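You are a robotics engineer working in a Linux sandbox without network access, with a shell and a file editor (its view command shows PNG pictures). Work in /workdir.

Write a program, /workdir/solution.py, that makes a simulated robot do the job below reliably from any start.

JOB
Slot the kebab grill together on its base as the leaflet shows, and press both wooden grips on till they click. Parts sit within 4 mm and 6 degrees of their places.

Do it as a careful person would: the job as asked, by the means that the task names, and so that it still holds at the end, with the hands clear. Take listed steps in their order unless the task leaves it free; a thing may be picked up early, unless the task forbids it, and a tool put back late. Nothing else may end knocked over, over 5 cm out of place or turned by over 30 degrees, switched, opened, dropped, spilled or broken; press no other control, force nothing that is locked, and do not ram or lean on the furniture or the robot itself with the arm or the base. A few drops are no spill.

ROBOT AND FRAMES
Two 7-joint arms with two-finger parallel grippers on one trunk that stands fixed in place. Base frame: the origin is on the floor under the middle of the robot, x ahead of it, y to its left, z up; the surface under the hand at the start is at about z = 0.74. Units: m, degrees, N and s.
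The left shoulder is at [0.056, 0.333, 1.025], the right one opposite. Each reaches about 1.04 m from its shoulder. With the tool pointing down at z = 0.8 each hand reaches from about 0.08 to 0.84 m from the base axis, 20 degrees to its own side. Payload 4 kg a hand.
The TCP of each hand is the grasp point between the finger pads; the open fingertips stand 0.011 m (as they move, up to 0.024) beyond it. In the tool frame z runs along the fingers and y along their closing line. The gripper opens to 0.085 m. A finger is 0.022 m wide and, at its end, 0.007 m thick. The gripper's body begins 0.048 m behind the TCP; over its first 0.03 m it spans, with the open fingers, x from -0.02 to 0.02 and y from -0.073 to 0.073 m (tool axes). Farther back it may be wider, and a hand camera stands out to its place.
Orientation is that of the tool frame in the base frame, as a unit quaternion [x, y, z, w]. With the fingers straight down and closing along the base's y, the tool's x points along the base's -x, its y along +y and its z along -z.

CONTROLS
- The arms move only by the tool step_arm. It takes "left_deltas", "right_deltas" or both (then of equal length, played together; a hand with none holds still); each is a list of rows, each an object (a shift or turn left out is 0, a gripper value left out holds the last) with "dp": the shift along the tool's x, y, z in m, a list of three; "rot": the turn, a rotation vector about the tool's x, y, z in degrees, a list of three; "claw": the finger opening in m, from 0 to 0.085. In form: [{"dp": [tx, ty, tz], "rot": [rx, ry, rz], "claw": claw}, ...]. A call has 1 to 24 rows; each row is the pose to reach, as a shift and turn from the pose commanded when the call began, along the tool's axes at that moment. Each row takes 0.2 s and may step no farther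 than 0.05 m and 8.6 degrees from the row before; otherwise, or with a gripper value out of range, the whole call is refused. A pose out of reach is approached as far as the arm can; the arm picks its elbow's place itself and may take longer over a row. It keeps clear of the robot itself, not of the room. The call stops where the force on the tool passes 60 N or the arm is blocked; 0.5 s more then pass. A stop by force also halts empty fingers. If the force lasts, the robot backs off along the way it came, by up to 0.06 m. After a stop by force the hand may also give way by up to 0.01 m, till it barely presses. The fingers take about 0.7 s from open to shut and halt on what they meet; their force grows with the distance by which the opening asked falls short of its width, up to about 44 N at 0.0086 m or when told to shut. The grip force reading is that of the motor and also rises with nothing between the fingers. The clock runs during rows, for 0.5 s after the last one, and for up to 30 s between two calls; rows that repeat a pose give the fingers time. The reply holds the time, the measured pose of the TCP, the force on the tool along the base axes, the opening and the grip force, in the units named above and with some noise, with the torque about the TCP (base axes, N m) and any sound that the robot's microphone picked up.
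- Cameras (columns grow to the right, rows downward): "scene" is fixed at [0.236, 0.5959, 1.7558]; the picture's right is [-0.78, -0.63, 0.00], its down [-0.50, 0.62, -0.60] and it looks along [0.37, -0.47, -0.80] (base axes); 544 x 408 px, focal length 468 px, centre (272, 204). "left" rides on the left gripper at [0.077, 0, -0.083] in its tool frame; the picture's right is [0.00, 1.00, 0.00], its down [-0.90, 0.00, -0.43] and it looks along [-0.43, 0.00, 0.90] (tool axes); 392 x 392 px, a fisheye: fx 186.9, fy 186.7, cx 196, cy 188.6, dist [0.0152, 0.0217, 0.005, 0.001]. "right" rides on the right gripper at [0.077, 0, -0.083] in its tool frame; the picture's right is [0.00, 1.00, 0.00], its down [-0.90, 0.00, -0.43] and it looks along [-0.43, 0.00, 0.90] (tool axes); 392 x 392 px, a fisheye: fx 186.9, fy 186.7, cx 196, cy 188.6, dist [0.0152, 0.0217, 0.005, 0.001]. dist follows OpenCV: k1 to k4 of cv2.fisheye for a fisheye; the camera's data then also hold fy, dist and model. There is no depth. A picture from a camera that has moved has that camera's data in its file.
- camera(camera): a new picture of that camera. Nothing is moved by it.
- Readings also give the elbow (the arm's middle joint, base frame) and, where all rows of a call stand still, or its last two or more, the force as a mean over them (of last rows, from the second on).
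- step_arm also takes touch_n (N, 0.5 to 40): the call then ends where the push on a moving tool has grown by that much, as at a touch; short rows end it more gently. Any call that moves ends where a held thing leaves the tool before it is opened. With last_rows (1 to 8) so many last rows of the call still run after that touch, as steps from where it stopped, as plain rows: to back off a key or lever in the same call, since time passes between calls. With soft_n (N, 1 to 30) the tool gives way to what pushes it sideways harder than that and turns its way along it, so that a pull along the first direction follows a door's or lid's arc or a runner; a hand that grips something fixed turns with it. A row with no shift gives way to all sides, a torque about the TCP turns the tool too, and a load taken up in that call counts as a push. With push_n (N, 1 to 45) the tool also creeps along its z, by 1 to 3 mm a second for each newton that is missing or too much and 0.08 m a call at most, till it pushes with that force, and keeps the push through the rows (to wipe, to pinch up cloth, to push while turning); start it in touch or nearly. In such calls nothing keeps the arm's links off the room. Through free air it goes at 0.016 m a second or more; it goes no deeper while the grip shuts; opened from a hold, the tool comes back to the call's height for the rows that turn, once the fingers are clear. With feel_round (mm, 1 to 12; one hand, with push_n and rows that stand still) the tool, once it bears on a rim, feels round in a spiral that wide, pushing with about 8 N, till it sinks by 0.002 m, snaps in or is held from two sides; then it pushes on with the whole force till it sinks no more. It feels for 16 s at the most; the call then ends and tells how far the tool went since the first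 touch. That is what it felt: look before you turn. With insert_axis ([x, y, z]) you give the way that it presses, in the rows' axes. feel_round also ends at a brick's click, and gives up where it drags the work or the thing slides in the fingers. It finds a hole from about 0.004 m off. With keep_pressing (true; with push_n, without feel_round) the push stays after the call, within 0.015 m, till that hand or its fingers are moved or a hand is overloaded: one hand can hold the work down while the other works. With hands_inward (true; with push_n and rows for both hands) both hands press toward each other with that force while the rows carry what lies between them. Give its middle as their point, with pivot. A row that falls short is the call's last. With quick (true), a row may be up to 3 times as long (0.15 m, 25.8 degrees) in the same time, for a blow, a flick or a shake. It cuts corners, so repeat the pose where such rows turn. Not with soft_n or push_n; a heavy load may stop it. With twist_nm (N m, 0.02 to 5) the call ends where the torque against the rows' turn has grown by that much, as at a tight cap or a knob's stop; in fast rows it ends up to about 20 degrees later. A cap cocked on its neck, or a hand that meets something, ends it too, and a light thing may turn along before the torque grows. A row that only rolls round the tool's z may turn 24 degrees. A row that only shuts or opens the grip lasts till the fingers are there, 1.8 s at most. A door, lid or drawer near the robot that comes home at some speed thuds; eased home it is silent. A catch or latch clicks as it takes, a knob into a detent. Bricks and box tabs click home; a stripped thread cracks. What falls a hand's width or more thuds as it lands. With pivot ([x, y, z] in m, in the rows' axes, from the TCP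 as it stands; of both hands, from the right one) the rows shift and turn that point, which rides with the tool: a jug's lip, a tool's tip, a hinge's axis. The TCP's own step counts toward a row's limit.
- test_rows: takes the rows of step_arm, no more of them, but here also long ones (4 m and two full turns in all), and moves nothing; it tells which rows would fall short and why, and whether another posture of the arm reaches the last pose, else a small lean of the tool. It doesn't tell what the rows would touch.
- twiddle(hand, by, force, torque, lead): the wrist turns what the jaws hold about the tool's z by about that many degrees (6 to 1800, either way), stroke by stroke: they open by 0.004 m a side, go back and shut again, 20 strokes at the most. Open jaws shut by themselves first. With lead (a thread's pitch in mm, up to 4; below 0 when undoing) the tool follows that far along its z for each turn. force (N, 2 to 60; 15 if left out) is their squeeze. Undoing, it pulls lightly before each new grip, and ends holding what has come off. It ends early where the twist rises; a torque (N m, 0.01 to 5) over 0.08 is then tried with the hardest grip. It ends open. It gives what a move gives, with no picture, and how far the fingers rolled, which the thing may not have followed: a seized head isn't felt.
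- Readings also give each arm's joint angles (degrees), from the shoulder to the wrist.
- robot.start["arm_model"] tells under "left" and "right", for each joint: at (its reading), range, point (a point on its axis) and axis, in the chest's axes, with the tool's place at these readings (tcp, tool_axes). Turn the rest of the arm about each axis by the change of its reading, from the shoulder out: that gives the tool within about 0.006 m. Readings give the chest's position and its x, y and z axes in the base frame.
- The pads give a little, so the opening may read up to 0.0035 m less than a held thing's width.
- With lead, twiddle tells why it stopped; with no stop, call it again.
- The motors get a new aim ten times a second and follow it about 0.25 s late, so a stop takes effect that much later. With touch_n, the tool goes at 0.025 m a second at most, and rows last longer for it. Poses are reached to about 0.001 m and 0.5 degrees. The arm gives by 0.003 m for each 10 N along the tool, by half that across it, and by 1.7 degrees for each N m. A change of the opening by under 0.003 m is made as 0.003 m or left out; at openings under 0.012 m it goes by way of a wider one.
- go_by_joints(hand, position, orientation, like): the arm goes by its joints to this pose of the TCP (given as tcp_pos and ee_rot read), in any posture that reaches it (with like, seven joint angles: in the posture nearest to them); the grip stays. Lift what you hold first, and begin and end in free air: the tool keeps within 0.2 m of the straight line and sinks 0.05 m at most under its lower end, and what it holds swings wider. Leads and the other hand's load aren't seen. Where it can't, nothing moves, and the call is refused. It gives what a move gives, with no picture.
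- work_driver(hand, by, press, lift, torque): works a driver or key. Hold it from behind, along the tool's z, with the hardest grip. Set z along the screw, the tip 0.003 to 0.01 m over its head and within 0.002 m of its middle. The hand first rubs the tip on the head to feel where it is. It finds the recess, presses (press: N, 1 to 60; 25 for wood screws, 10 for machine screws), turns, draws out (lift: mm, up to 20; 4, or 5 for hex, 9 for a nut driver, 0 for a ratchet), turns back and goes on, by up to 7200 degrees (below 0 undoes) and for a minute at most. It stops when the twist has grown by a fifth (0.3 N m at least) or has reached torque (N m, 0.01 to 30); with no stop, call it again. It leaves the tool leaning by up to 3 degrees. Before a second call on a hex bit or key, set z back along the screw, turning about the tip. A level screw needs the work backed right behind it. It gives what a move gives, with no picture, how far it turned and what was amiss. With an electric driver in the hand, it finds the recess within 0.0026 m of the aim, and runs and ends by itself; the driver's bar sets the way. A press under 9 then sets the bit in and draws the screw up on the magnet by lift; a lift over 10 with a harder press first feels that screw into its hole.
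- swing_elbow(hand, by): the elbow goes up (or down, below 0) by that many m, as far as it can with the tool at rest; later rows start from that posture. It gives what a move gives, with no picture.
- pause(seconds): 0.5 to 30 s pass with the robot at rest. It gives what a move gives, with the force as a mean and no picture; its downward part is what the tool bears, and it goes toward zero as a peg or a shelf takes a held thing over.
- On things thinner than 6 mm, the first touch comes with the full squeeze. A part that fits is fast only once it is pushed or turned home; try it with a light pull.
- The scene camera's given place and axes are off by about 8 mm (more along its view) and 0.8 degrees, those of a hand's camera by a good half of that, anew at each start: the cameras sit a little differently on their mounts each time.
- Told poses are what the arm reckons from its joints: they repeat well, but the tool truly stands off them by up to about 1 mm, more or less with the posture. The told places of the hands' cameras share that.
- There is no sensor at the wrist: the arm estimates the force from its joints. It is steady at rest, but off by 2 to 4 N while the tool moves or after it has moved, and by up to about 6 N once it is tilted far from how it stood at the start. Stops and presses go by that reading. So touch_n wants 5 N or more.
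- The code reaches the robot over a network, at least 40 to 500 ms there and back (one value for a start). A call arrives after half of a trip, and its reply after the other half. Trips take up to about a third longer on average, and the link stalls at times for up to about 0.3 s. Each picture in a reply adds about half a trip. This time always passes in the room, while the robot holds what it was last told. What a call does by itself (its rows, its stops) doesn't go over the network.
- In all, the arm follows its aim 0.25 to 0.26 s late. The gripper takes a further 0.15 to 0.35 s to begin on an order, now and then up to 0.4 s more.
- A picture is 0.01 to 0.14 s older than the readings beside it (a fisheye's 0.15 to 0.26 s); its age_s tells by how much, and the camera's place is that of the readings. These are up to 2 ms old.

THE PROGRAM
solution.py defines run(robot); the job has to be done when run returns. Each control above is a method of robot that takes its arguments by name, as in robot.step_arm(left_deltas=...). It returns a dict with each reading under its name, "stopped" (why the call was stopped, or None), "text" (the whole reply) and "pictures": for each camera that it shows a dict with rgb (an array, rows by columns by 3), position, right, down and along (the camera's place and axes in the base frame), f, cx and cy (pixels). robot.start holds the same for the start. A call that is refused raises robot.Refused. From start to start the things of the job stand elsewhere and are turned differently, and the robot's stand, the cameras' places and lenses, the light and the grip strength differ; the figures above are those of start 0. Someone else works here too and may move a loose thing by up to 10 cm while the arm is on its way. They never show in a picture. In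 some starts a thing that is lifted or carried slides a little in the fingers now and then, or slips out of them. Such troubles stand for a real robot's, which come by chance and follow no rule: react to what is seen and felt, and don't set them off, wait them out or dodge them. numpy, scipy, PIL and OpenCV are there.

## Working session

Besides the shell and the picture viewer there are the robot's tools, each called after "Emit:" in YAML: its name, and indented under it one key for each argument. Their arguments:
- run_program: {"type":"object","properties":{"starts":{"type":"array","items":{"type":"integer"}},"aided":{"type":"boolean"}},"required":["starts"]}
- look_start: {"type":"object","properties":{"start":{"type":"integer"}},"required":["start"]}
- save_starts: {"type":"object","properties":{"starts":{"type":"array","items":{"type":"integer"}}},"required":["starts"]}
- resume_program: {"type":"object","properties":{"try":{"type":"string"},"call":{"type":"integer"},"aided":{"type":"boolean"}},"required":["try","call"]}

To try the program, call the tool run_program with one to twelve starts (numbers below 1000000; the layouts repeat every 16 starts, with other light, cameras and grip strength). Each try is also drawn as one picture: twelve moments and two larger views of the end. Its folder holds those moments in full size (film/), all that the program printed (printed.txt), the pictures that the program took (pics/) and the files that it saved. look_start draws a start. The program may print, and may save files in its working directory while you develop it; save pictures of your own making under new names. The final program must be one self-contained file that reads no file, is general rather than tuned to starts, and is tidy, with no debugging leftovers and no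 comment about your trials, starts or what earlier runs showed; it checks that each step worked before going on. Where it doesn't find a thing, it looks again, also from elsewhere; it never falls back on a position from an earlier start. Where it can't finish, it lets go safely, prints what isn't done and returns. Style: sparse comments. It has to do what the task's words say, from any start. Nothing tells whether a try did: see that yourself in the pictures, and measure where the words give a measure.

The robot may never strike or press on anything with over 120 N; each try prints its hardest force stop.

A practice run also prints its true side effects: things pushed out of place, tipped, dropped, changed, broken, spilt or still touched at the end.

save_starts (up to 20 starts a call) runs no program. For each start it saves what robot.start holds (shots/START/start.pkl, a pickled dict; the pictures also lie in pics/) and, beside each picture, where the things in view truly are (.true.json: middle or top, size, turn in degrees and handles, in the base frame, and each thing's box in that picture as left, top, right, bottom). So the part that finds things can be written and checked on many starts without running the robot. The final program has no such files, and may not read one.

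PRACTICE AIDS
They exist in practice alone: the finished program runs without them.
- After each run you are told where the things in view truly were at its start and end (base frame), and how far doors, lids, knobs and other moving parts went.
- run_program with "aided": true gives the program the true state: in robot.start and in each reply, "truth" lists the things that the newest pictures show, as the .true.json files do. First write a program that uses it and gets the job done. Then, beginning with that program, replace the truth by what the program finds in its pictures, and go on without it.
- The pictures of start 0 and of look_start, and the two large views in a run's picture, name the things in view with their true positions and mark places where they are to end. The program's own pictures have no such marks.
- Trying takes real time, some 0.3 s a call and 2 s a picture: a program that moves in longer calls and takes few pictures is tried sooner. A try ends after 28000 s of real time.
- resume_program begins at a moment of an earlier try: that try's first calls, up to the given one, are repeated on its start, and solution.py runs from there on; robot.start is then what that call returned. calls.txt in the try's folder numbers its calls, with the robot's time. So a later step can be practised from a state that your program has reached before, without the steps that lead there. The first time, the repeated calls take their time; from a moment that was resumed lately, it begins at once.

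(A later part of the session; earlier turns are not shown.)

View /workdir/v/scenes0.png

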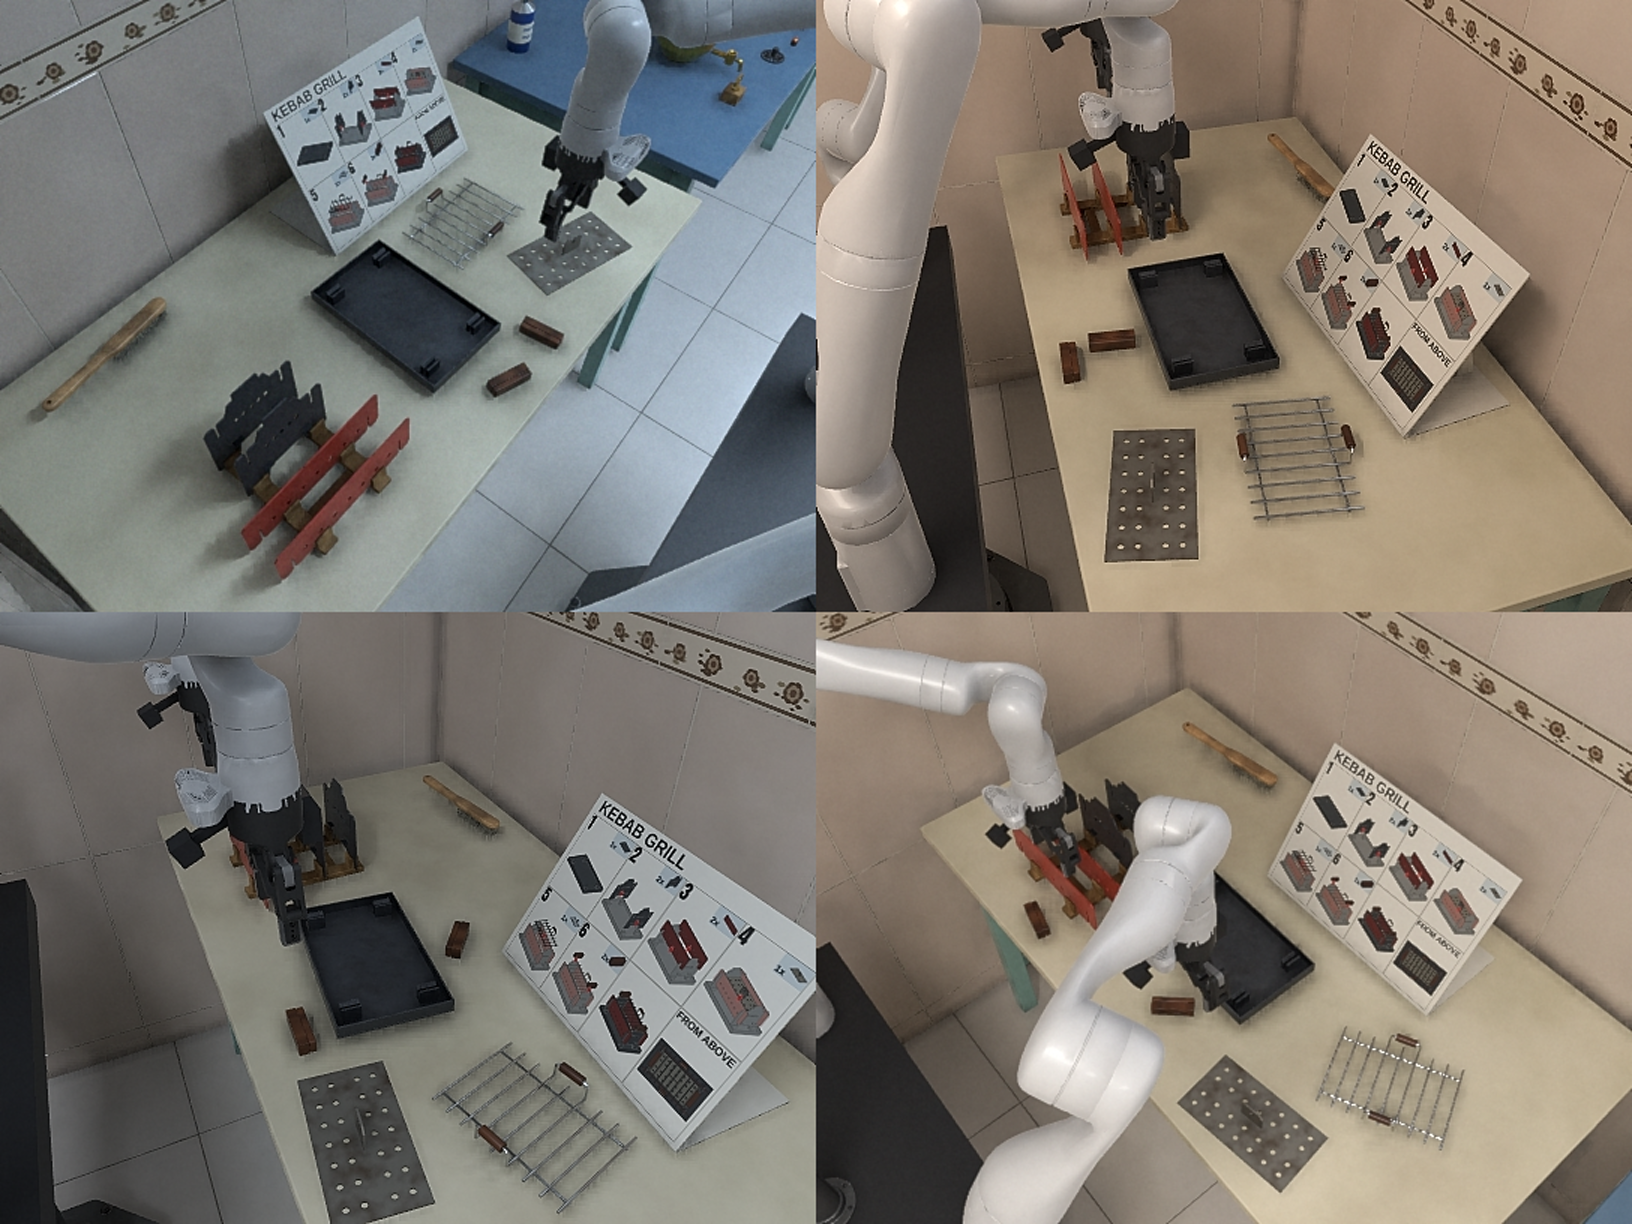

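View /workdir/v/scenes1.png

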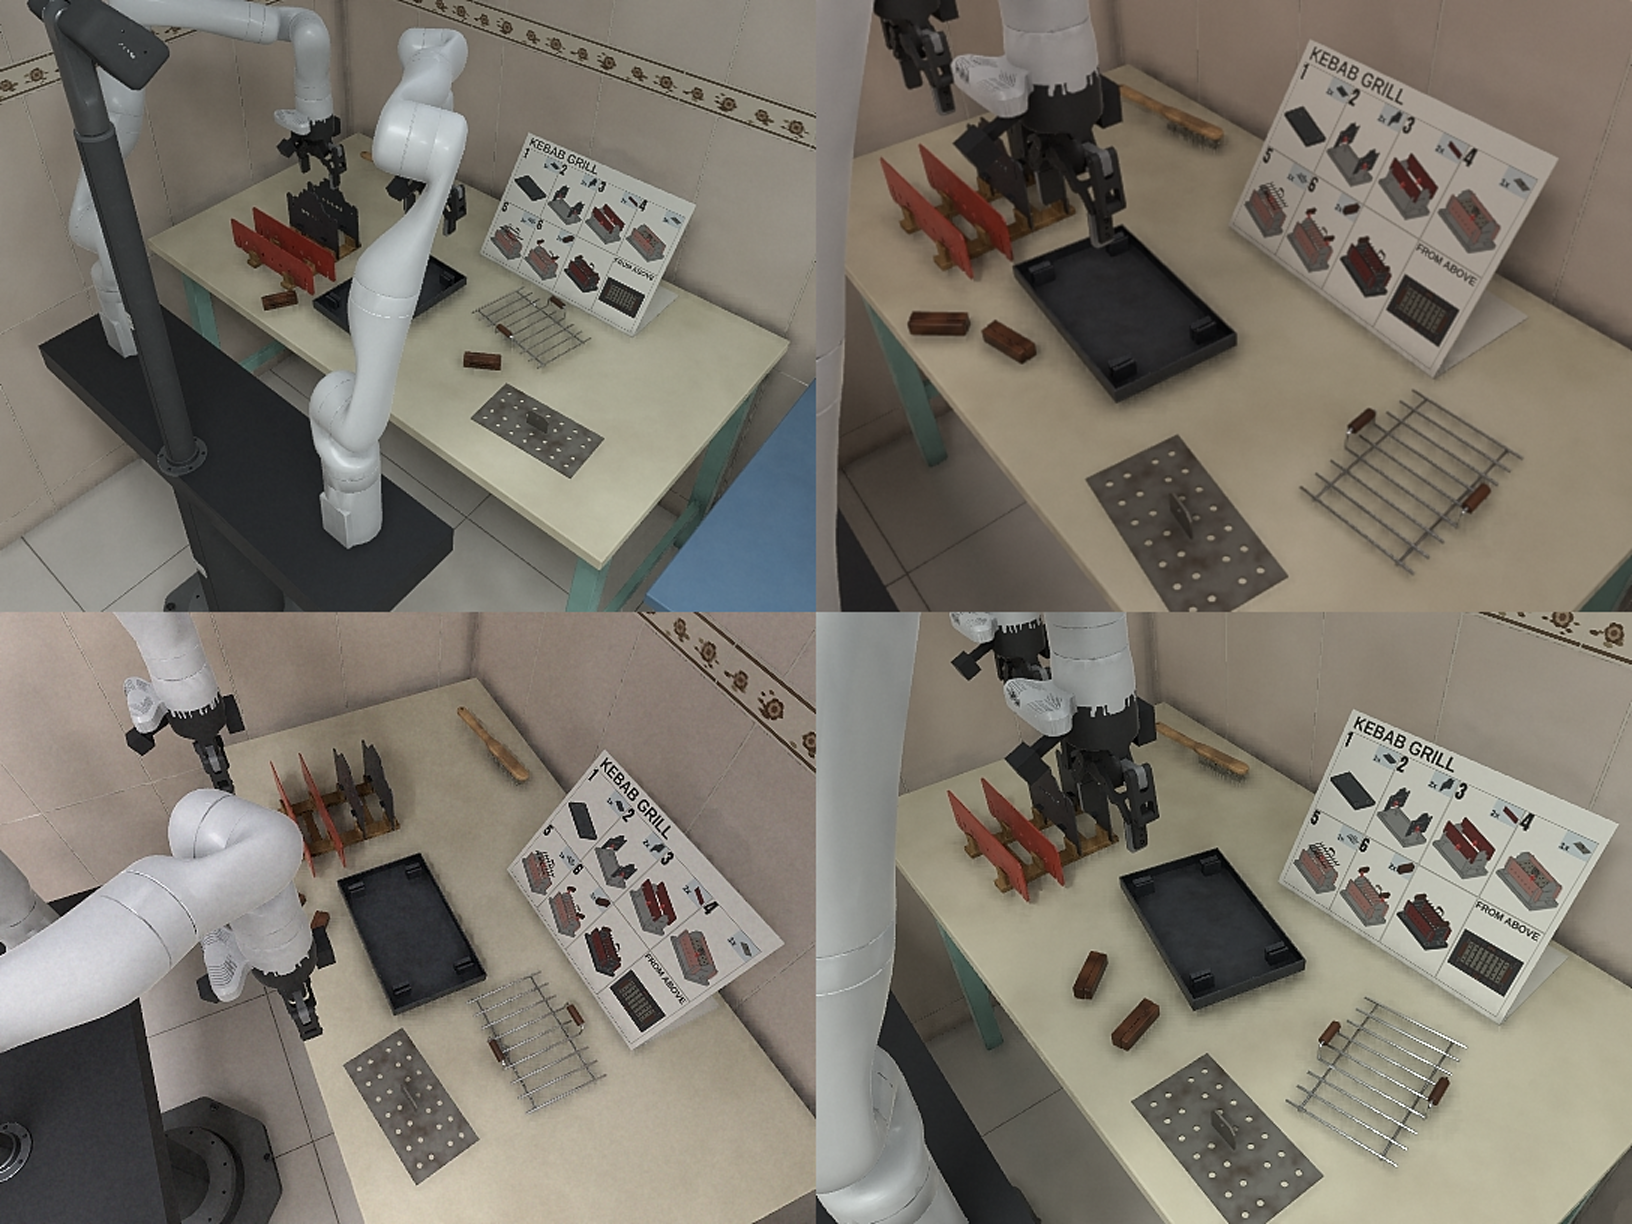

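View /workdir/v/scenes2.png

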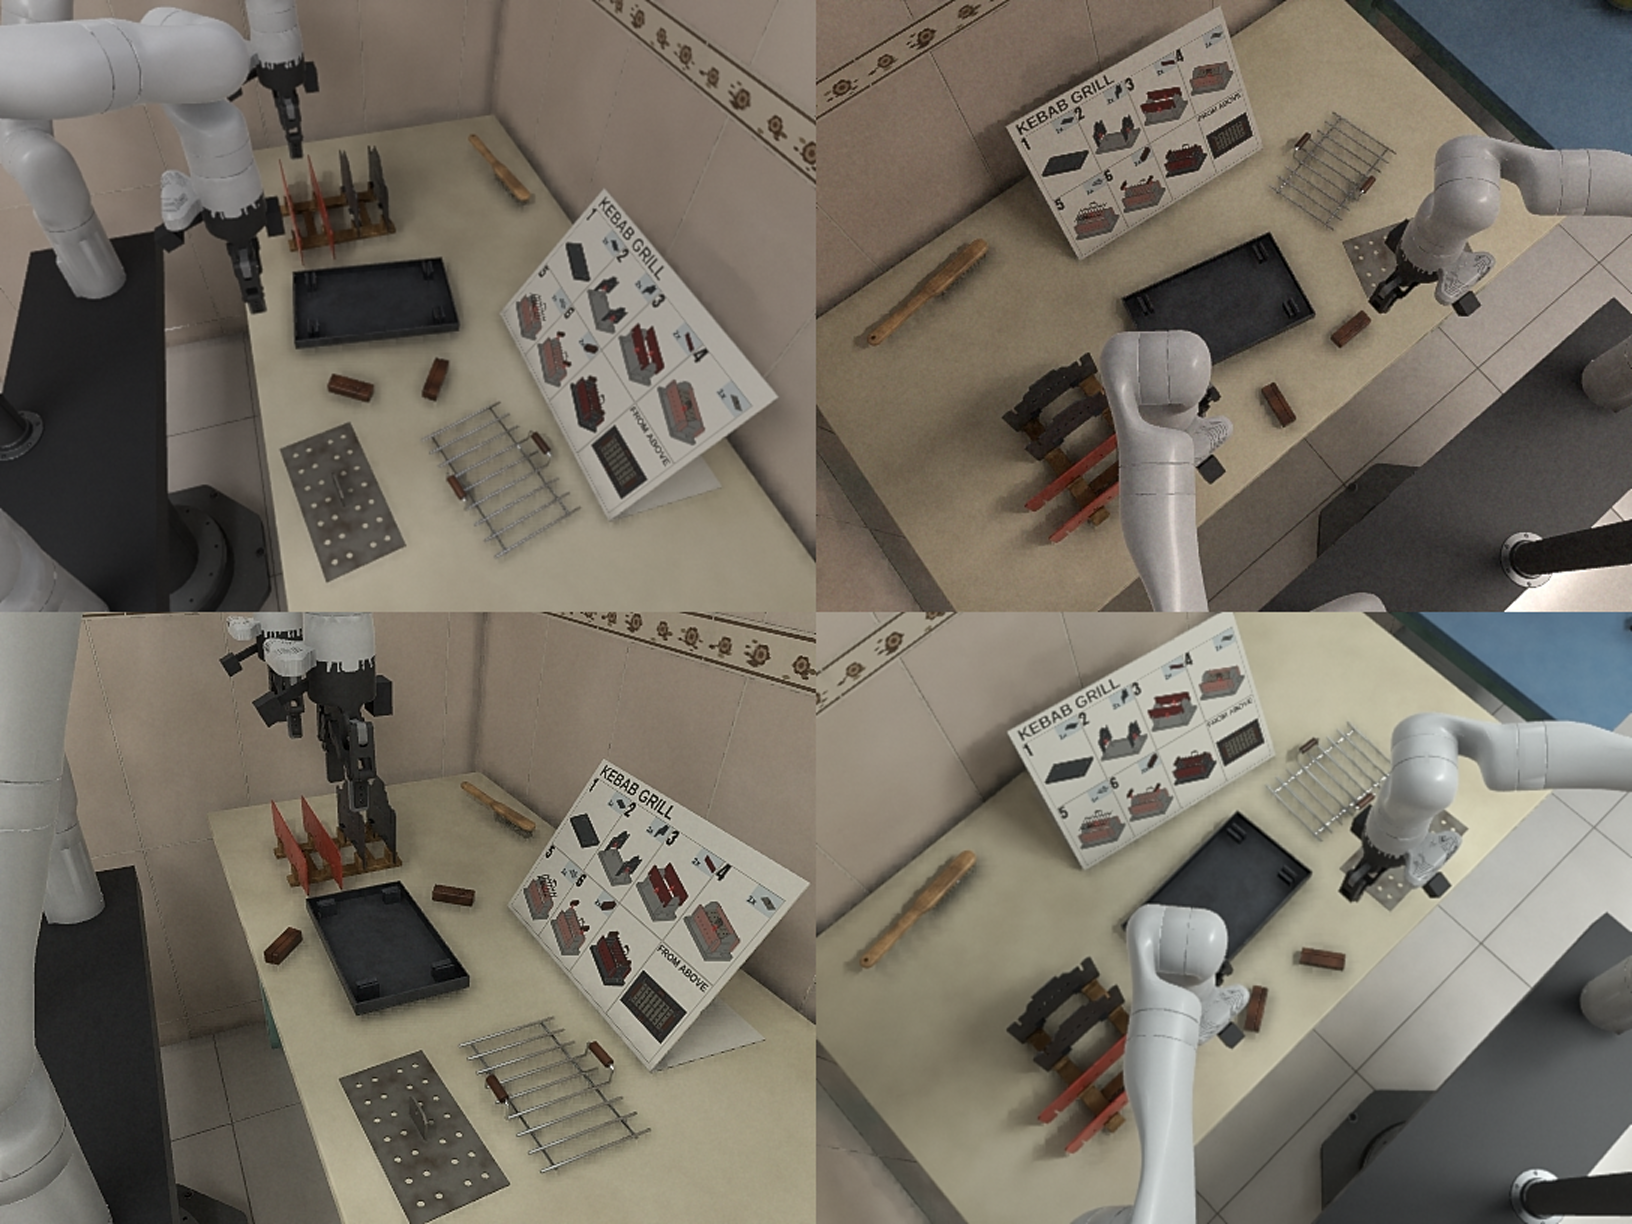

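View /workdir/v/scenes3.png

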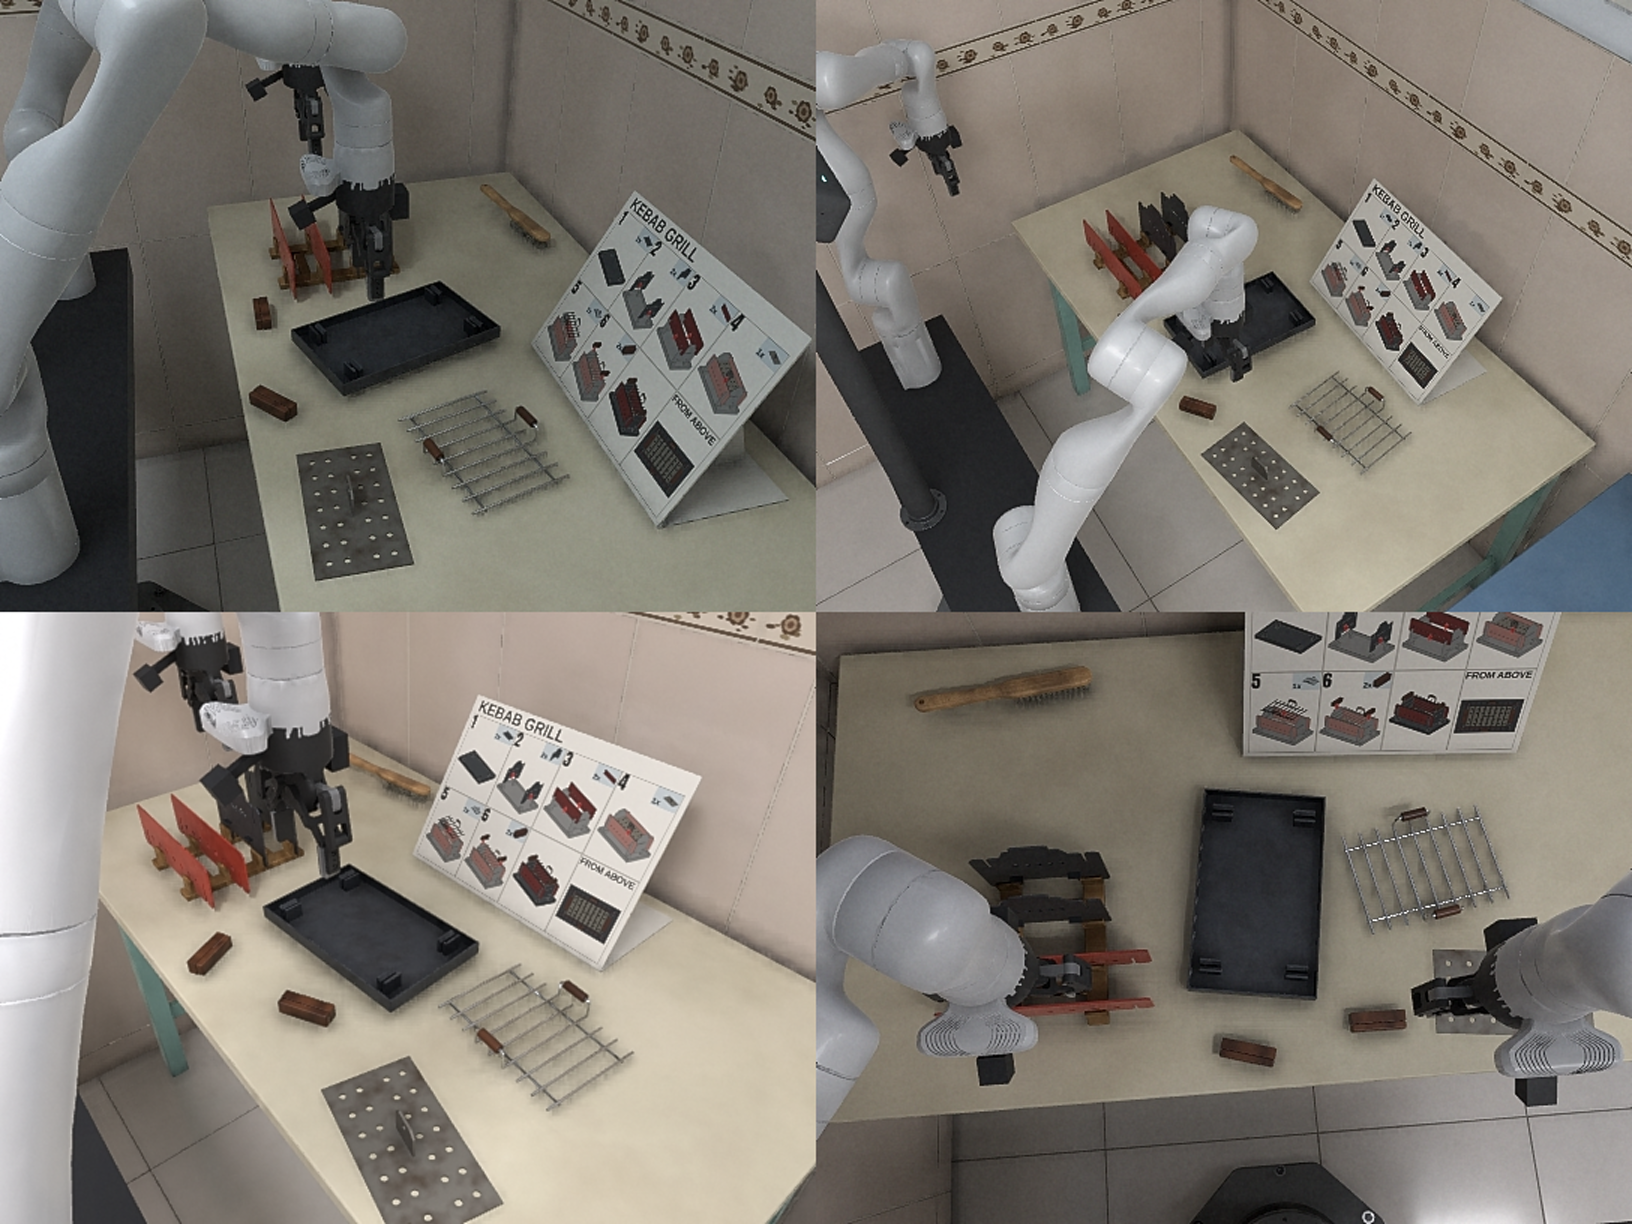

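```bash
cd /workdir; python3 -c "
import json,pickle
for i in range(16):
    s=pickle.load(open(f'shots/{i}/start.pkl','rb'))
    print('--',i,s['left_tcp_pos'],s['right_tcp_pos'],s['chest position'],s['pictures']['scene']['position'],s['pictures']['scene']['f'],s['pictures']['left']['f'],s['pictures']['right']['f'])
    seen={}
    for c in ['scene','left','right']:
        for t in json.load(open(f'shots/{i}/pics/000_{c}.true.json'))['things']:
            seen[(t['name'],tuple(t['centre']))]=t
    for k in sorted(seen):
        t=seen[k]; print('  ',t['name'][:12].ljust(12),t['centre'],t['size'],t['yaw'],t['tilt'])
"
```

```text
-- 0 [0.2909, 0.59, 0.9848] [0.5229, -0.1443, 1.0035] [-0.0, -0.0001, 1.0249] [0.236  0.5959 1.7558] 467.9 186.9 186.9
   charcoal pla [0.571, -0.324, 0.761] [0.222, 0.12, 0.042] 73.0 0
   grill base   [0.721, 0.007, 0.758] [0.3, 0.18, 0.036] 177.0 0
   grill end pl [0.682, 0.34, 0.827] [0.022, 0.172, 0.15] 0.0 0
   grill end pl [0.746, 0.34, 0.827] [0.022, 0.172, 0.15] 0.0 0
   grill side p [0.554, 0.34, 0.792] [0.28, 0.003, 0.08] -90.0 0
   grill side p [0.618, 0.34, 0.792] [0.28, 0.003, 0.08] -90.0 0
   wire grid    [0.78, -0.256, 0.759] [0.216, 0.166, 0.039] 90.0 0
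   wooden grip  [0.494, 0.004, 0.751] [0.022, 0.076, 0.026] 159.0 90
   wooden grip  [0.505, -0.113, 0.751] [0.022, 0.076, 0.026] 96.0 90
-- 1 [0.4704, 0.2727, 1.0669] [0.4521, -0.0841, 1.0593] [-0.0, 0.0001, 1.0248] [ 0.2505 -1.0081  1.6685] 560.5 186.9 186.9
   charcoal pla [0.397, -0.285, 0.761] [0.222, 0.12, 0.042] -105.0 0
   grill base   [0.555, 0.038, 0.758] [0.3, 0.18, 0.036] -90.0 0
   grill end pl [0.532, 0.39, 0.827] [0.022, 0.172, 0.15] 0.0 0
   grill end pl [0.596, 0.39, 0.827] [0.022, 0.172, 0.15] 0.0 0
   grill side p [0.404, 0.39, 0.792] [0.28, 0.003, 0.08] -90.0 0
   grill side p [0.468, 0.39, 0.792] [0.28, 0.003, 0.08] -90.0 0
   wire grid    [0.606, -0.283, 0.759] [0.216, 0.166, 0.039] -100.0 0
   wooden grip  [0.329, -0.006, 0.751] [0.022, 0.076, 0.026] -4.0 90
   wooden grip  [0.403, 0.025, 0.751] [0.022, 0.076, 0.026] -98.0 90
-- 2 [0.513, 0.1793, 1.0171] [0.4859, -0.2431, 1.033] [-0.0002, -0.0002, 1.0246] [ 0.3519 -0.8484  1.4726] 456.5 186.9 186.9
   charcoal pla [0.528, -0.351, 0.761] [0.222, 0.12, 0.042] -98.0 0
   grill base   [0.663, -0.05, 0.758] [0.3, 0.18, 0.036] -96.0 0
   grill end pl [0.682, 0.29, 0.827] [0.022, 0.172, 0.15] 0.0 0
   grill end pl [0.746, 0.29, 0.827] [0.022, 0.172, 0.15] 0.0 0
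   grill side p [0.554, 0.29, 0.792] [0.28, 0.003, 0.08] -90.0 0
   grill side p [0.618, 0.29, 0.792] [0.28, 0.003, 0.08] -90.0 0
   wire grid    [0.735, -0.42, 0.759] [0.216, 0.166, 0.039] -74.0 0
   wooden grip  [0.516, -0.154, 0.751] [0.022, 0.076, 0.026] -3.0 90
   wooden grip  [0.822, -0.063, 0.751] [0.022, 0.076, 0.026] 139.0 90
-- 3 [0.5145, 0.1749, 0.984] [0.5084, -0.1921, 1.0372] [0.0, -0.0, 1.0249] [ 0.1349 -0.6977  2.0172] 560.5 186.9 186.9
   charcoal pla [0.53, -0.312, 0.761] [0.222, 0.12, 0.042] -83.0 0
   grill base   [0.719, -0.021, 0.758] [0.3, 0.18, 0.036] -90.0 0
   grill end pl [0.682, 0.29, 0.827] [0.022, 0.172, 0.15] 0.0 0
   grill end pl [0.746, 0.29, 0.827] [0.022, 0.172, 0.15] 0.0 0
   grill side p [0.554, 0.29, 0.792] [0.28, 0.003, 0.08] -90.0 0
   grill side p [0.618, 0.29, 0.792] [0.28, 0.003, 0.08] -90.0 0
   wire grid    [0.747, -0.417, 0.759] [0.216, 0.166, 0.039] 116.0 0
   wooden grip  [0.484, 0.25, 0.751] [0.022, 0.076, 0.026] -13.0 90
   wooden grip  [0.563, -0.066, 0.751] [0.022, 0.076, 0.026] 47.0 90
-- 4 [0.4996, 0.2131, 0.9947] [0.4321, -0.1571, 1.0928] [0.0001, -0.0001, 1.025] [-0.5025 -0.9688  1.9554] 560.5 186.9 186.9
   charcoal pla [0.438, -0.432, 0.761] [0.222, 0.12, 0.042] -87.0 0
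   grill base   [0.525, 0.031, 0.758] [0.3, 0.18, 0.036] 177.0 0
   grill end pl [0.532, 0.29, 0.827] [0.022, 0.172, 0.15] 0.0 0
   grill end pl [0.596, 0.29, 0.827] [0.022, 0.172, 0.15] 0.0 0
   grill side p [0.404, 0.29, 0.792] [0.28, 0.003, 0.08] -90.0 0
   grill side p [0.468, 0.29, 0.792] [0.28, 0.003, 0.08] -90.0 0
   wire grid    [0.659, -0.252, 0.759] [0.216, 0.166, 0.039] -101.0 0
   wooden grip  [0.344, 0.198, 0.751] [0.022, 0.076, 0.026] 62.0 90
   wooden grip  [0.501, -0.248, 0.751] [0.022, 0.076, 0.026] 35.0 90
-- 5 [0.4678, 0.2771, 1.0297] [0.4503, -0.0888, 1.0477] [0.0001, 0.0001, 1.025] [ 0.1258 -0.6929  1.4969] 560.5 186.9 186.9
   charcoal pla [0.434, -0.257, 0.761] [0.222, 0.12, 0.042] -97.0 0
   grill base   [0.58, 0.068, 0.758] [0.3, 0.18, 0.036] 85.0 0
   grill end pl [0.582, 0.39, 0.827] [0.022, 0.172, 0.15] 0.0 0
   grill end pl [0.646, 0.39, 0.827] [0.022, 0.172, 0.15] 0.0 0
   grill side p [0.454, 0.39, 0.792] [0.28, 0.003, 0.08] -90.0 0
   grill side p [0.518, 0.39, 0.792] [0.28, 0.003, 0.08] -90.0 0
   wire grid    [0.673, -0.372, 0.759] [0.216, 0.166, 0.039] 5.0 0
   wooden grip  [0.377, 0.199, 0.751] [0.022, 0.076, 0.026] -132.0 90
   wooden grip  [0.43, 0.107, 0.751] [0.022, 0.076, 0.026] -167.0 90
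-- 6 [0.4542, 0.2985, 1.0718] [0.4559, -0.0608, 1.0175] [-0.0001, 0.0002, 1.025] [ 0.4735 -0.3796  1.6827] 379.2 186.9 186.9
   charcoal pla [0.559, -0.173, 0.761] [0.222, 0.12, 0.042] -79.0 0
   grill base   [0.68, 0.12, 0.758] [0.3, 0.18, 0.036] -90.0 0
   grill end pl [0.682, 0.44, 0.827] [0.022, 0.172, 0.15] 0.0 0
   grill end pl [0.746, 0.44, 0.827] [0.022, 0.172, 0.15] 0.0 0
   grill side p [0.554, 0.44, 0.792] [0.28, 0.003, 0.08] -90.0 0
   grill side p [0.618, 0.44, 0.792] [0.28, 0.003, 0.08] -90.0 0
   wire grid    [0.797, -0.159, 0.759] [0.216, 0.166, 0.039] 91.0 0
   wooden grip  [0.487, 0.285, 0.751] [0.022, 0.076, 0.026] -138.0 90
   wooden grip  [0.52, 0.187, 0.751] [0.022, 0.076, 0.026] 143.0 90
-- 7 [0.5092, 0.189, 1.0127] [0.4108, -0.207, 1.0788] [0.0002, -0.0, 1.0248] [ 0.1048 -0.7915  1.5231] 483.1 186.9 186.9
   charcoal pla [0.39, -0.418, 0.761] [0.222, 0.12, 0.042] -90.0 0
   grill base   [0.597, -0.117, 0.758] [0.3, 0.18, 0.036] 77.0 0
   grill end pl [0.532, 0.24, 0.827] [0.022, 0.172, 0.15] 0.0 0
   grill end pl [0.596, 0.24, 0.827] [0.022, 0.172, 0.15] 0.0 0
   grill side p [0.404, 0.24, 0.792] [0.28, 0.003, 0.08] -90.0 0
   grill side p [0.468, 0.24, 0.792] [0.28, 0.003, 0.08] -90.0 0
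   wire grid    [0.602, -0.475, 0.759] [0.216, 0.166, 0.039] -165.0 0
   wooden grip  [0.4, -0.097, 0.751] [0.022, 0.076, 0.026] -50.0 90
   wooden grip  [0.401, -0.215, 0.751] [0.022, 0.076, 0.026] -70.0 90
-- 8 [0.4728, 0.2682, 1.0382] [0.373, -0.0506, 1.0291] [0.0, -0.0001, 1.0248] [ 0.4125 -0.6446  1.595 ] 401.8 186.9 186.9
   charcoal pla [0.427, -0.238, 0.761] [0.222, 0.12, 0.042] -81.0 0
   grill base   [0.567, 0.119, 0.758] [0.3, 0.18, 0.036] 172.0 0
   grill end pl [0.582, 0.39, 0.827] [0.022, 0.172, 0.15] 0.0 0
   grill end pl [0.646, 0.39, 0.827] [0.022, 0.172, 0.15] 0.0 0
   grill side p [0.454, 0.39, 0.792] [0.28, 0.003, 0.08] -90.0 0
   grill side p [0.518, 0.39, 0.792] [0.28, 0.003, 0.08] -90.0 0
   wire grid    [0.669, -0.271, 0.759] [0.216, 0.166, 0.039] -77.0 0
   wooden grip  [0.484, -0.061, 0.751] [0.022, 0.076, 0.026] -124.0 90
   wooden grip  [0.629, -0.082, 0.751] [0.022, 0.076, 0.026] 145.0 90
-- 9 [0.4142, 0.352, 1.0936] [0.3736, -0.0448, 1.0527] [0.0, -0.0001, 1.0248] [0.2048 0.4448 2.1756] 560.5 186.9 186.9
   charcoal pla [0.468, -0.235, 0.761] [0.222, 0.12, 0.042] 71.0 0
   grill base   [0.601, 0.118, 0.758] [0.3, 0.18, 0.036] -103.0 0
   grill end pl [0.582, 0.44, 0.827] [0.022, 0.172, 0.15] 0.0 0
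   grill end pl [0.646, 0.44, 0.827] [0.022, 0.172, 0.15] 0.0 0
   grill side p [0.454, 0.44, 0.792] [0.28, 0.003, 0.08] -90.0 0
   grill side p [0.518, 0.44, 0.792] [0.28, 0.003, 0.08] -90.0 0
   wire grid    [0.684, -0.238, 0.759] [0.216, 0.166, 0.039] -78.0 0
   wooden grip  [0.399, 0.148, 0.751] [0.022, 0.076, 0.026] -99.0 90
   wooden grip  [0.421, -0.043, 0.751] [0.022, 0.076, 0.026] -179.0 90
-- 10 [0.4658, 0.2807, 1.0484] [0.4504, -0.093, 1.0832] [0.0003, -0.0001, 1.0247] [ 0.2503 -0.7841  1.3809] 427.1 186.9 186.9
   charcoal pla [0.447, -0.333, 0.761] [0.222, 0.12, 0.042] -87.0 0
   grill base   [0.529, 0.021, 0.758] [0.3, 0.18, 0.036] 89.0 0
   grill end pl [0.582, 0.34, 0.827] [0.022, 0.172, 0.15] 0.0 0
   grill end pl [0.646, 0.34, 0.827] [0.022, 0.172, 0.15] 0.0 0
   grill side p [0.454, 0.34, 0.792] [0.28, 0.003, 0.08] -90.0 0
   grill side p [0.518, 0.34, 0.792] [0.28, 0.003, 0.08] -90.0 0
   wire grid    [0.626, -0.338, 0.759] [0.216, 0.166, 0.039] 90.0 0
   wooden grip  [0.379, 0.073, 0.751] [0.022, 0.076, 0.026] -45.0 90
   wooden grip  [0.705, 0.111, 0.751] [0.022, 0.076, 0.026] -129.0 90
-- 11 [0.4991, 0.2149, 0.9897] [0.4477, -0.1041, 1.0323] [-0.0, 0.0001, 1.0249] [0.2674 0.3661 2.1389] 560.5 186.9 186.9
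   charcoal pla [0.492, -0.299, 0.761] [0.222, 0.12, 0.042] -88.0 0
   grill base   [0.651, 0.017, 0.758] [0.3, 0.18, 0.036] 93.0 0
   grill end pl [0.632, 0.34, 0.827] [0.022, 0.172, 0.15] 0.0 0
   grill end pl [0.696, 0.34, 0.827] [0.022, 0.172, 0.15] 0.0 0
   grill side p [0.504, 0.34, 0.792] [0.28, 0.003, 0.08] -90.0 0
   grill side p [0.568, 0.34, 0.792] [0.28, 0.003, 0.08] -90.0 0
   wire grid    [0.675, -0.308, 0.759] [0.216, 0.166, 0.039] -93.0 0
   wooden grip  [0.45, -0.039, 0.751] [0.022, 0.076, 0.026] -54.0 90
   wooden grip  [0.468, 0.105, 0.751] [0.022, 0.076, 0.026] -147.0 90
-- 12 [0.5057, 0.1982, 1.0249] [0.5103, -0.1894, 0.9867] [0.0001, -0.0, 1.0249] [ 0.3041 -1.1456  1.5415] 560.5 186.9 186.9
   charcoal pla [0.442, -0.353, 0.761] [0.222, 0.12, 0.042] 86.0 0
   grill base   [0.597, -0.008, 0.758] [0.3, 0.18, 0.036] -163.0 0
   grill end pl [0.582, 0.29, 0.827] [0.022, 0.172, 0.15] 0.0 0
   grill end pl [0.646, 0.29, 0.827] [0.022, 0.172, 0.15] 0.0 0
   grill side p [0.454, 0.29, 0.792] [0.28, 0.003, 0.08] -90.0 0
   grill side p [0.518, 0.29, 0.792] [0.28, 0.003, 0.08] -90.0 0
   leaflet      [0.903, -0.289, 0.873] [0.42, 0.193, 0.265] -91.0 0
   wire grid    [0.641, -0.297, 0.759] [0.216, 0.166, 0.039] -78.0 0
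   wooden grip  [0.373, -0.128, 0.751] [0.022, 0.076, 0.026] -142.0 90
   wooden grip  [0.39, 0.128, 0.751] [0.022, 0.076, 0.026] 177.0 90
-- 13 [0.2898, 0.5913, 0.997] [0.5035, -0.2048, 1.0329] [-0.0001, 0.0001, 1.0248] [-0.0249 -0.9846  2.2161] 560.5 186.9 186.9
   charcoal pla [0.53, -0.298, 0.761] [0.222, 0.12, 0.042] -82.0 0
   grill base   [0.716, 0.04, 0.758] [0.3, 0.18, 0.036] -3.0 0
   grill end pl [0.682, 0.34, 0.827] [0.022, 0.172, 0.15] 0.0 0
   grill end pl [0.746, 0.34, 0.827] [0.022, 0.172, 0.15] 0.0 0
   grill side p [0.554, 0.34, 0.792] [0.28, 0.003, 0.08] -90.0 0
   grill side p [0.618, 0.34, 0.792] [0.28, 0.003, 0.08] -90.0 0
   wire grid    [0.759, -0.303, 0.759] [0.216, 0.166, 0.039] 96.0 0
   wooden grip  [0.508, 0.178, 0.751] [0.022, 0.076, 0.026] -180.0 90
   wooden grip  [0.511, -0.101, 0.751] [0.022, 0.076, 0.026] 35.0 90
-- 14 [0.5371, 0.3148, 1.0094] [0.4541, -0.0739, 1.0245] [0.0001, -0.0001, 1.0248] [ 0.1412 -0.634   1.4071] 449.6 186.9 186.9
   charcoal pla [0.427, -0.275, 0.761] [0.222, 0.12, 0.042] -103.0 0
   grill base   [0.611, 0.047, 0.758] [0.3, 0.18, 0.036] -85.0 0
   grill end pl [0.582, 0.39, 0.827] [0.022, 0.172, 0.15] 0.0 0
   grill end pl [0.646, 0.39, 0.827] [0.022, 0.172, 0.15] 0.0 0
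   grill side p [0.454, 0.39, 0.792] [0.28, 0.003, 0.08] -90.0 0
   grill side p [0.518, 0.39, 0.792] [0.28, 0.003, 0.08] -90.0 0
   wire grid    [0.663, -0.25, 0.759] [0.216, 0.166, 0.039] -94.0 0
   wooden grip  [0.4, 0.156, 0.751] [0.022, 0.076, 0.026] -62.0 90
   wooden grip  [0.449, -0.033, 0.751] [0.022, 0.076, 0.026] -152.0 90
-- 15 [0.4903, 0.3071, 1.0566] [0.4396, -0.1336, 1.089] [0.0001, 0.0001, 1.0248] [0.3571 0.1162 1.8078] 505.6 186.9 186.9
   charcoal pla [0.487, -0.307, 0.761] [0.222, 0.12, 0.042] -96.0 0
   grill base   [0.657, 0.042, 0.758] [0.3, 0.18, 0.036] -8.0 0
   grill end pl [0.632, 0.34, 0.827] [0.022, 0.172, 0.15] 0.0 0
   grill end pl [0.696, 0.34, 0.827] [0.022, 0.172, 0.15] 0.0 0
   grill side p [0.504, 0.34, 0.792] [0.28, 0.003, 0.08] -90.0 0
   grill side p [0.568, 0.34, 0.792] [0.28, 0.003, 0.08] -90.0 0
   wire grid    [0.679, -0.207, 0.759] [0.216, 0.166, 0.039] -80.0 0
   wooden grip  [0.431, 0.076, 0.751] [0.022, 0.076, 0.026] 164.0 90
   wooden grip  [0.46, -0.108, 0.751] [0.022, 0.076, 0.026] 180.0 90
```

```bash
mkdir -p /workdir/dev; cd /workdir; cat > dev/lib0.py <<'EOF'
import numpy as np, pickle, math
from scipy.spatial.transform import Rotation as Rot
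import cv2

def down(yaw_deg=0.0, pitch=0.0, roll=0.0):
    R0 = np.diag([-1.0, 1.0, -1.0])
    return Rot.from_euler('z', yaw_deg, degrees=True).as_matrix() @ R0 @ Rot.from_euler('yx', [pitch, roll], degrees=True).as_matrix()

CAM_P = np.array([0.077, 0, -0.083])
CAM_R = np.array([[0, 1, 0], [-0.9037, 0, -0.428], [-0.428, 0, 0.9037]]).T

def look_pose(target, dist, az, el):
    """camera at dist from target, looking along azimuth az and el below the horizon"""
    a, e = math.radians(az), math.radians(el)
    along = np.array([math.cos(a)*math.cos(e), math.sin(a)*math.cos(e), -math.sin(e)])
    right = np.array([-math.sin(a), math.cos(a), 0])
    dn = np.cross(along, right)
    Rc = np.stack([right, dn, along], 1)
    R = Rc @ CAM_R.T
    R = Rot.from_matrix(R).as_matrix()
    return np.asarray(target) - dist*along - R @ CAM_P, R

class Rb:
    def __init__(s, robot):
        s.r = robot; s.last = robot.start; s.shots = []; s.truth = robot.start.get('truth')
    def pose(s, h):
        return np.array(s.last[h+'_tcp_pos']), Rot.from_quat(s.last[h+'_ee_rot']).as_matrix()
    def upd(s, rep):
        s.last = {**s.last, **rep}
        return rep
    def move(s, h, p, R=None, claw=None, step=0.04, astep=7.5, hold=0, **kw):
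        p0, R0 = s.pose(h)
        if R is None: R = R0
        p = np.asarray(p, float)
        rv = Rot.from_matrix(R0.T @ R).as_rotvec(degrees=True)
        n = max(1, int(math.ceil(max(np.linalg.norm(p-p0)/step, np.linalg.norm(rv)/astep))))
        if n + hold > 24:
            k = (24.0-hold)/n*0.999
            rep = s.move(h, p0+(p-p0)*k, R0 @ Rot.from_rotvec(rv*k, degrees=True).as_matrix(), claw, step, astep, 0, **kw)
            if rep['stopped']: return rep
            return s.move(h, p, R, claw, step, astep, hold, **kw)
        rows = []
        for i in list(range(1, n+1)) + [n]*hold:
            row = {'dp': (R0.T @ (p-p0)*i/n).tolist(), 'rot': (rv*i/n).tolist()}
            if claw is not None: row['claw'] = claw
            rows.append(row)
        rep = s.upd(s.r.step_arm(**{h+'_deltas': rows}, **kw))
        if rep['stopped']: print('stopped', rep['stopped'])
        return rep
    def shot(s, cam, tag=''):
        rep = s.r.camera(camera=cam)
        s.upd(rep)
        pic = rep['pictures'][cam]
        d = dict(pic); d['cam'] = cam; d['tag'] = tag; d['truth'] = rep.get('truth')
        if cam != 'scene':
            d['tcp'], d['R'] = s.pose(cam); d['gap'] = s.last[cam+'_finger_gap']
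        s.shots.append(d)
        return d
    def save(s, name='shots.pkl'):
        pickle.dump(s.shots, open(name, 'wb'))
EOF
cat > dev/e1.py <<'EOF'
def run(robot):
    b = Rb(robot)
    T = robot.start['truth']
    print(T)
    rep = b.move('right', b.pose('right')[0] + [0, 0, 0.03])
    print(rep['text']); print(rep.keys(), rep['pictures'].keys())
    # start 12: leaflet at 0.903,-0.289,0.873
    L = np.array([0.885, -0.289, 0.873])
    for dy, dz, d in [(0, 0, 0.26), (0.1, 0.04, 0.17), (-0.1, 0.04, 0.17), (-0.1, -0.04, 0.17), (0.1, -0.04, 0.17)]:
        p, R = look_pose(L + [dz*0.5, dy, dz], d, 0, 32)
        print(p)
        b.move('right', p, R, hold=1)
        b.shot('right')
    b.save()
EOF
cat dev/lib0.py dev/e1.py > solution.py
```

```text
(no output)
```

Emit:
run_program:
  starts: [12]
  aided: true

```text
start 12: the program ran to its end; ended at 14 s after 11 calls; force stops 0; side effects: none; picture: runs/002_start12/film.png
truly, at the start (base frame, m): grill base middle [0.597, -0.008, 0.758], turned -163.0 degrees; grill end plate middle [0.582, 0.29, 0.827], turned 0.0 degrees; grill end plate middle [0.646, 0.29, 0.827], turned 0.0 degrees; grill side plate middle [0.454, 0.29, 0.792], turned -90.0 degrees; grill side plate middle [0.518, 0.29, 0.792], turned -90.0 degrees; charcoal plate middle [0.442, -0.353, 0.761], turned 86.0 degrees; wire grid middle [0.641, -0.297, 0.759], turned -78.0 degrees; wooden grip middle [0.39, 0.128, 0.751], turned 177.0 degrees; wooden grip middle [0.373, -0.128, 0.751], turned -142.0 degrees; leaflet middle [0.903, -0.289, 0.873], turned -91.0 degrees
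truly, at the end (base frame, m): grill base middle [0.597, -0.008, 0.758], turned -163.0 degrees; grill end plate middle [0.582, 0.29, 0.827], turned 0.0 degrees; grill end plate middle [0.646, 0.29, 0.827], turned 0.0 degrees; grill side plate middle [0.454, 0.29, 0.792], turned -90.0 degrees; grill side plate middle [0.518, 0.29, 0.792], turned -90.0 degrees; charcoal plate middle [0.442, -0.353, 0.761], turned 86.0 degrees; wire grid middle [0.641, -0.297, 0.759], turned -78.0 degrees; wooden grip middle [0.39, 0.128, 0.751], turned 177.0 degrees; wooden grip middle [0.373, -0.128, 0.751], turned -142.0 degrees; leaflet middle [0.903, -0.289, 0.873], turned -91.0 degrees
9, 0.827], 'size': [0.022, 0.172, 0.15], 'yaw': 0.0, 'tilt': 0, 'foot_top_z': [0.752, 0.902]}, {'name': 'grill side plate', 'centre': [0.454, 0.29, 0.792], 'size': [0.28, 0.003, 0.08], 'yaw': -90.0, 'tilt': 0, 'foot_top_z': [0.752, 0.832]}, {'name': 'grill side plate', 'centre': [0.518, 0.29, 0.792], 'size': [0.28, 0.003, 0.08], 'yaw': -90.0, 'tilt': 0, 'foot_top_z': [0.752, 0.832]}, {'name': 'charcoal plate', 'centre': [0.442, -0.353, 0.761], 'size': [0.222, 0.12, 0.042], 'yaw': 86.0, 'tilt': 0, 'foot_top_z': [0.74, 0.782]}, {'name': 'wire grid', 'centre': [0.641, -0.297, 0.759], 'size': [0.216, 0.166, 0.039], 'yaw': -78.0, 'tilt': 0, 'foot_top_z': [0.74, 0.779]}, {'name': 'wooden grip', 'centre': [0.39, 0.128, 0.751], 'size': [0.022, 0.076, 0.026], 'yaw': 177.0, 'tilt': 90, 'foot_top_z': [0.74, 0.762]}, {'name': 'wooden grip', 'centre': [0.373, -0.128, 0.751], 'size': [0.022, 0.076, 0.026], 'yaw': -142.0, 'tilt': 90, 'foot_top_z': [0.74, 0.762]}, {'name': 'leaflet', 'centre': [0.903, -0.289, 0.873], 'size': [0.42, 0.193, 0.265], 'yaw': -91.0, 'tilt': 0, 'foot_top_z': [0.74, 1.005]}]
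time: 1.3
left_tcp_pos: [0.5058, 0.1982, 1.0249]
left_ee_rot: [0.0, 1.0, 0.0, 0.0]
left_ft_force: [-0.7, -1.1, 0.1]
left_ft_torque: [0.21, -0.18, 0.01]
left_finger_gap: 0.0852
left_grip_force: 0.1
left_joint angles: [-8.4, 27.4, -39.4, 81.2, 17.4, 77.5, 148.5]
left_elbow: [0.2469, 0.3649, 1.4001]
right_tcp_pos: [0.5105, -0.1894, 1.017]
right_ee_rot: [0.001, 1.0, 0.0, 0.002]
right_ft_force: [0.8, -2.3, -1.0]
right_ft_torque: [0.55, 0.11, -0.1]
right_finger_gap: 0.0852
right_grip_force: 0.1
right_joint angles: [-11.8, 31.2, -48.6, 80.8, 23.5, 78.2, 142.6]
right_elbow: [0.2678, -0.381, 1.3871]
right joints allow a turn about the tool's z of: [350.0, -60.0]
chest position: [0.0001, -0.0, 1.0249]
chest axes: [[1.0, 0.0, 0.0], [0.0, 1.0, 0.0], [0.0, 0.0, 1.0]]
dict_keys(['stopped', 'text', 'time', 'left_tcp_pos', 'left_ee_rot', 'left_ft_force', 'left_ft_torque', 'left_finger_gap', 'left_grip_force', 'left_joint angles', 'left_elbow', 'right_tcp_pos', 'right_ee_rot', 'right_ft_force', 'right_ft_torque', 'right_finger_gap', 'right_grip_force', 'right_joint angles', 'right_elbow', "right joints allow a turn about the tool's z of", 'chest position', 'chest axes', 'truth', 'pictures']) dict_keys([])
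[ 0.77412272 -0.289       0.98245055]
[ 0.87044705 -0.189       0.97475781]
[ 0.87044705 -0.389       0.97475781]
[ 0.83044705 -0.389       0.89475781]
[ 0.83044705 -0.189       0.89475781]
```

```bash
cd /workdir; ls -R runs/002_start12; cat runs/002_start12/calls.txt; cat > dev/mont.py <<'EOF'
import sys, cv2, numpy as np, pickle
def montage(ims, cols, scale=1.0):
    h = max(i.shape[0] for i in ims); w = max(i.shape[1] for i in ims)
    ims = [cv2.copyMakeBorder(i, 0, h-i.shape[0], 0, w-i.shape[1], cv2.BORDER_CONSTANT) for i in ims]
    while len(ims) % cols: ims.append(np.zeros_like(ims[0]))
    m = np.vstack([np.hstack(ims[i:i+cols]) for i in range(0, len(ims), cols)])
    return cv2.resize(m, None, fx=scale, fy=scale, interpolation=cv2.INTER_CUBIC) if scale != 1 else m
if __name__ == '__main__':
    S = pickle.load(open(sys.argv[1], 'rb'))
    idx = eval(sys.argv[2]); cols = int(sys.argv[3]); sc = float(sys.argv[4])
    g = float(sys.argv[5]) if len(sys.argv) > 5 else 1
    ims = [(255*(S[i]['rgb'][:, :, ::-1]/255.)**g).astype(np.uint8) for i in idx]
    cv2.imwrite('/workdir/v/m.png', montage(ims, cols, sc))
EOF
python3 dev/mont.py runs/002_start12/shots.pkl "[1,2,4,3]" 2 2
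```

```text
runs/002_start12:
calls.txt
film
film.png
pics
printed.txt
shots.pkl
solution.py

runs/002_start12/film:
00_0s.png
01_0s.png
02_7s.png
03_7s.png
04_7s.png
05_7s.png
06_12s.png
07_12s.png
08_12s.png
09_12s.png
10_14s.png
11_14s.png

runs/002_start12/pics:
000_left.json
000_left.png
000_right.json
000_right.png
000_scene.json
000_scene.png
003_right.json
003_right.png
006_right.json
006_right.png
008_right.json
008_right.png
010_right.json
010_right.png
013_right.json
013_right.png
1 1.3 s step_arm
2 3.8 s step_arm
3 4.0 s camera
4 6.6 s step_arm
5 6.8 s camera
6 9.7 s step_arm
7 9.9 s camera
8 11.5 s step_arm
9 11.7 s camera
10 13.9 s step_arm
11 14.1 s camera
```

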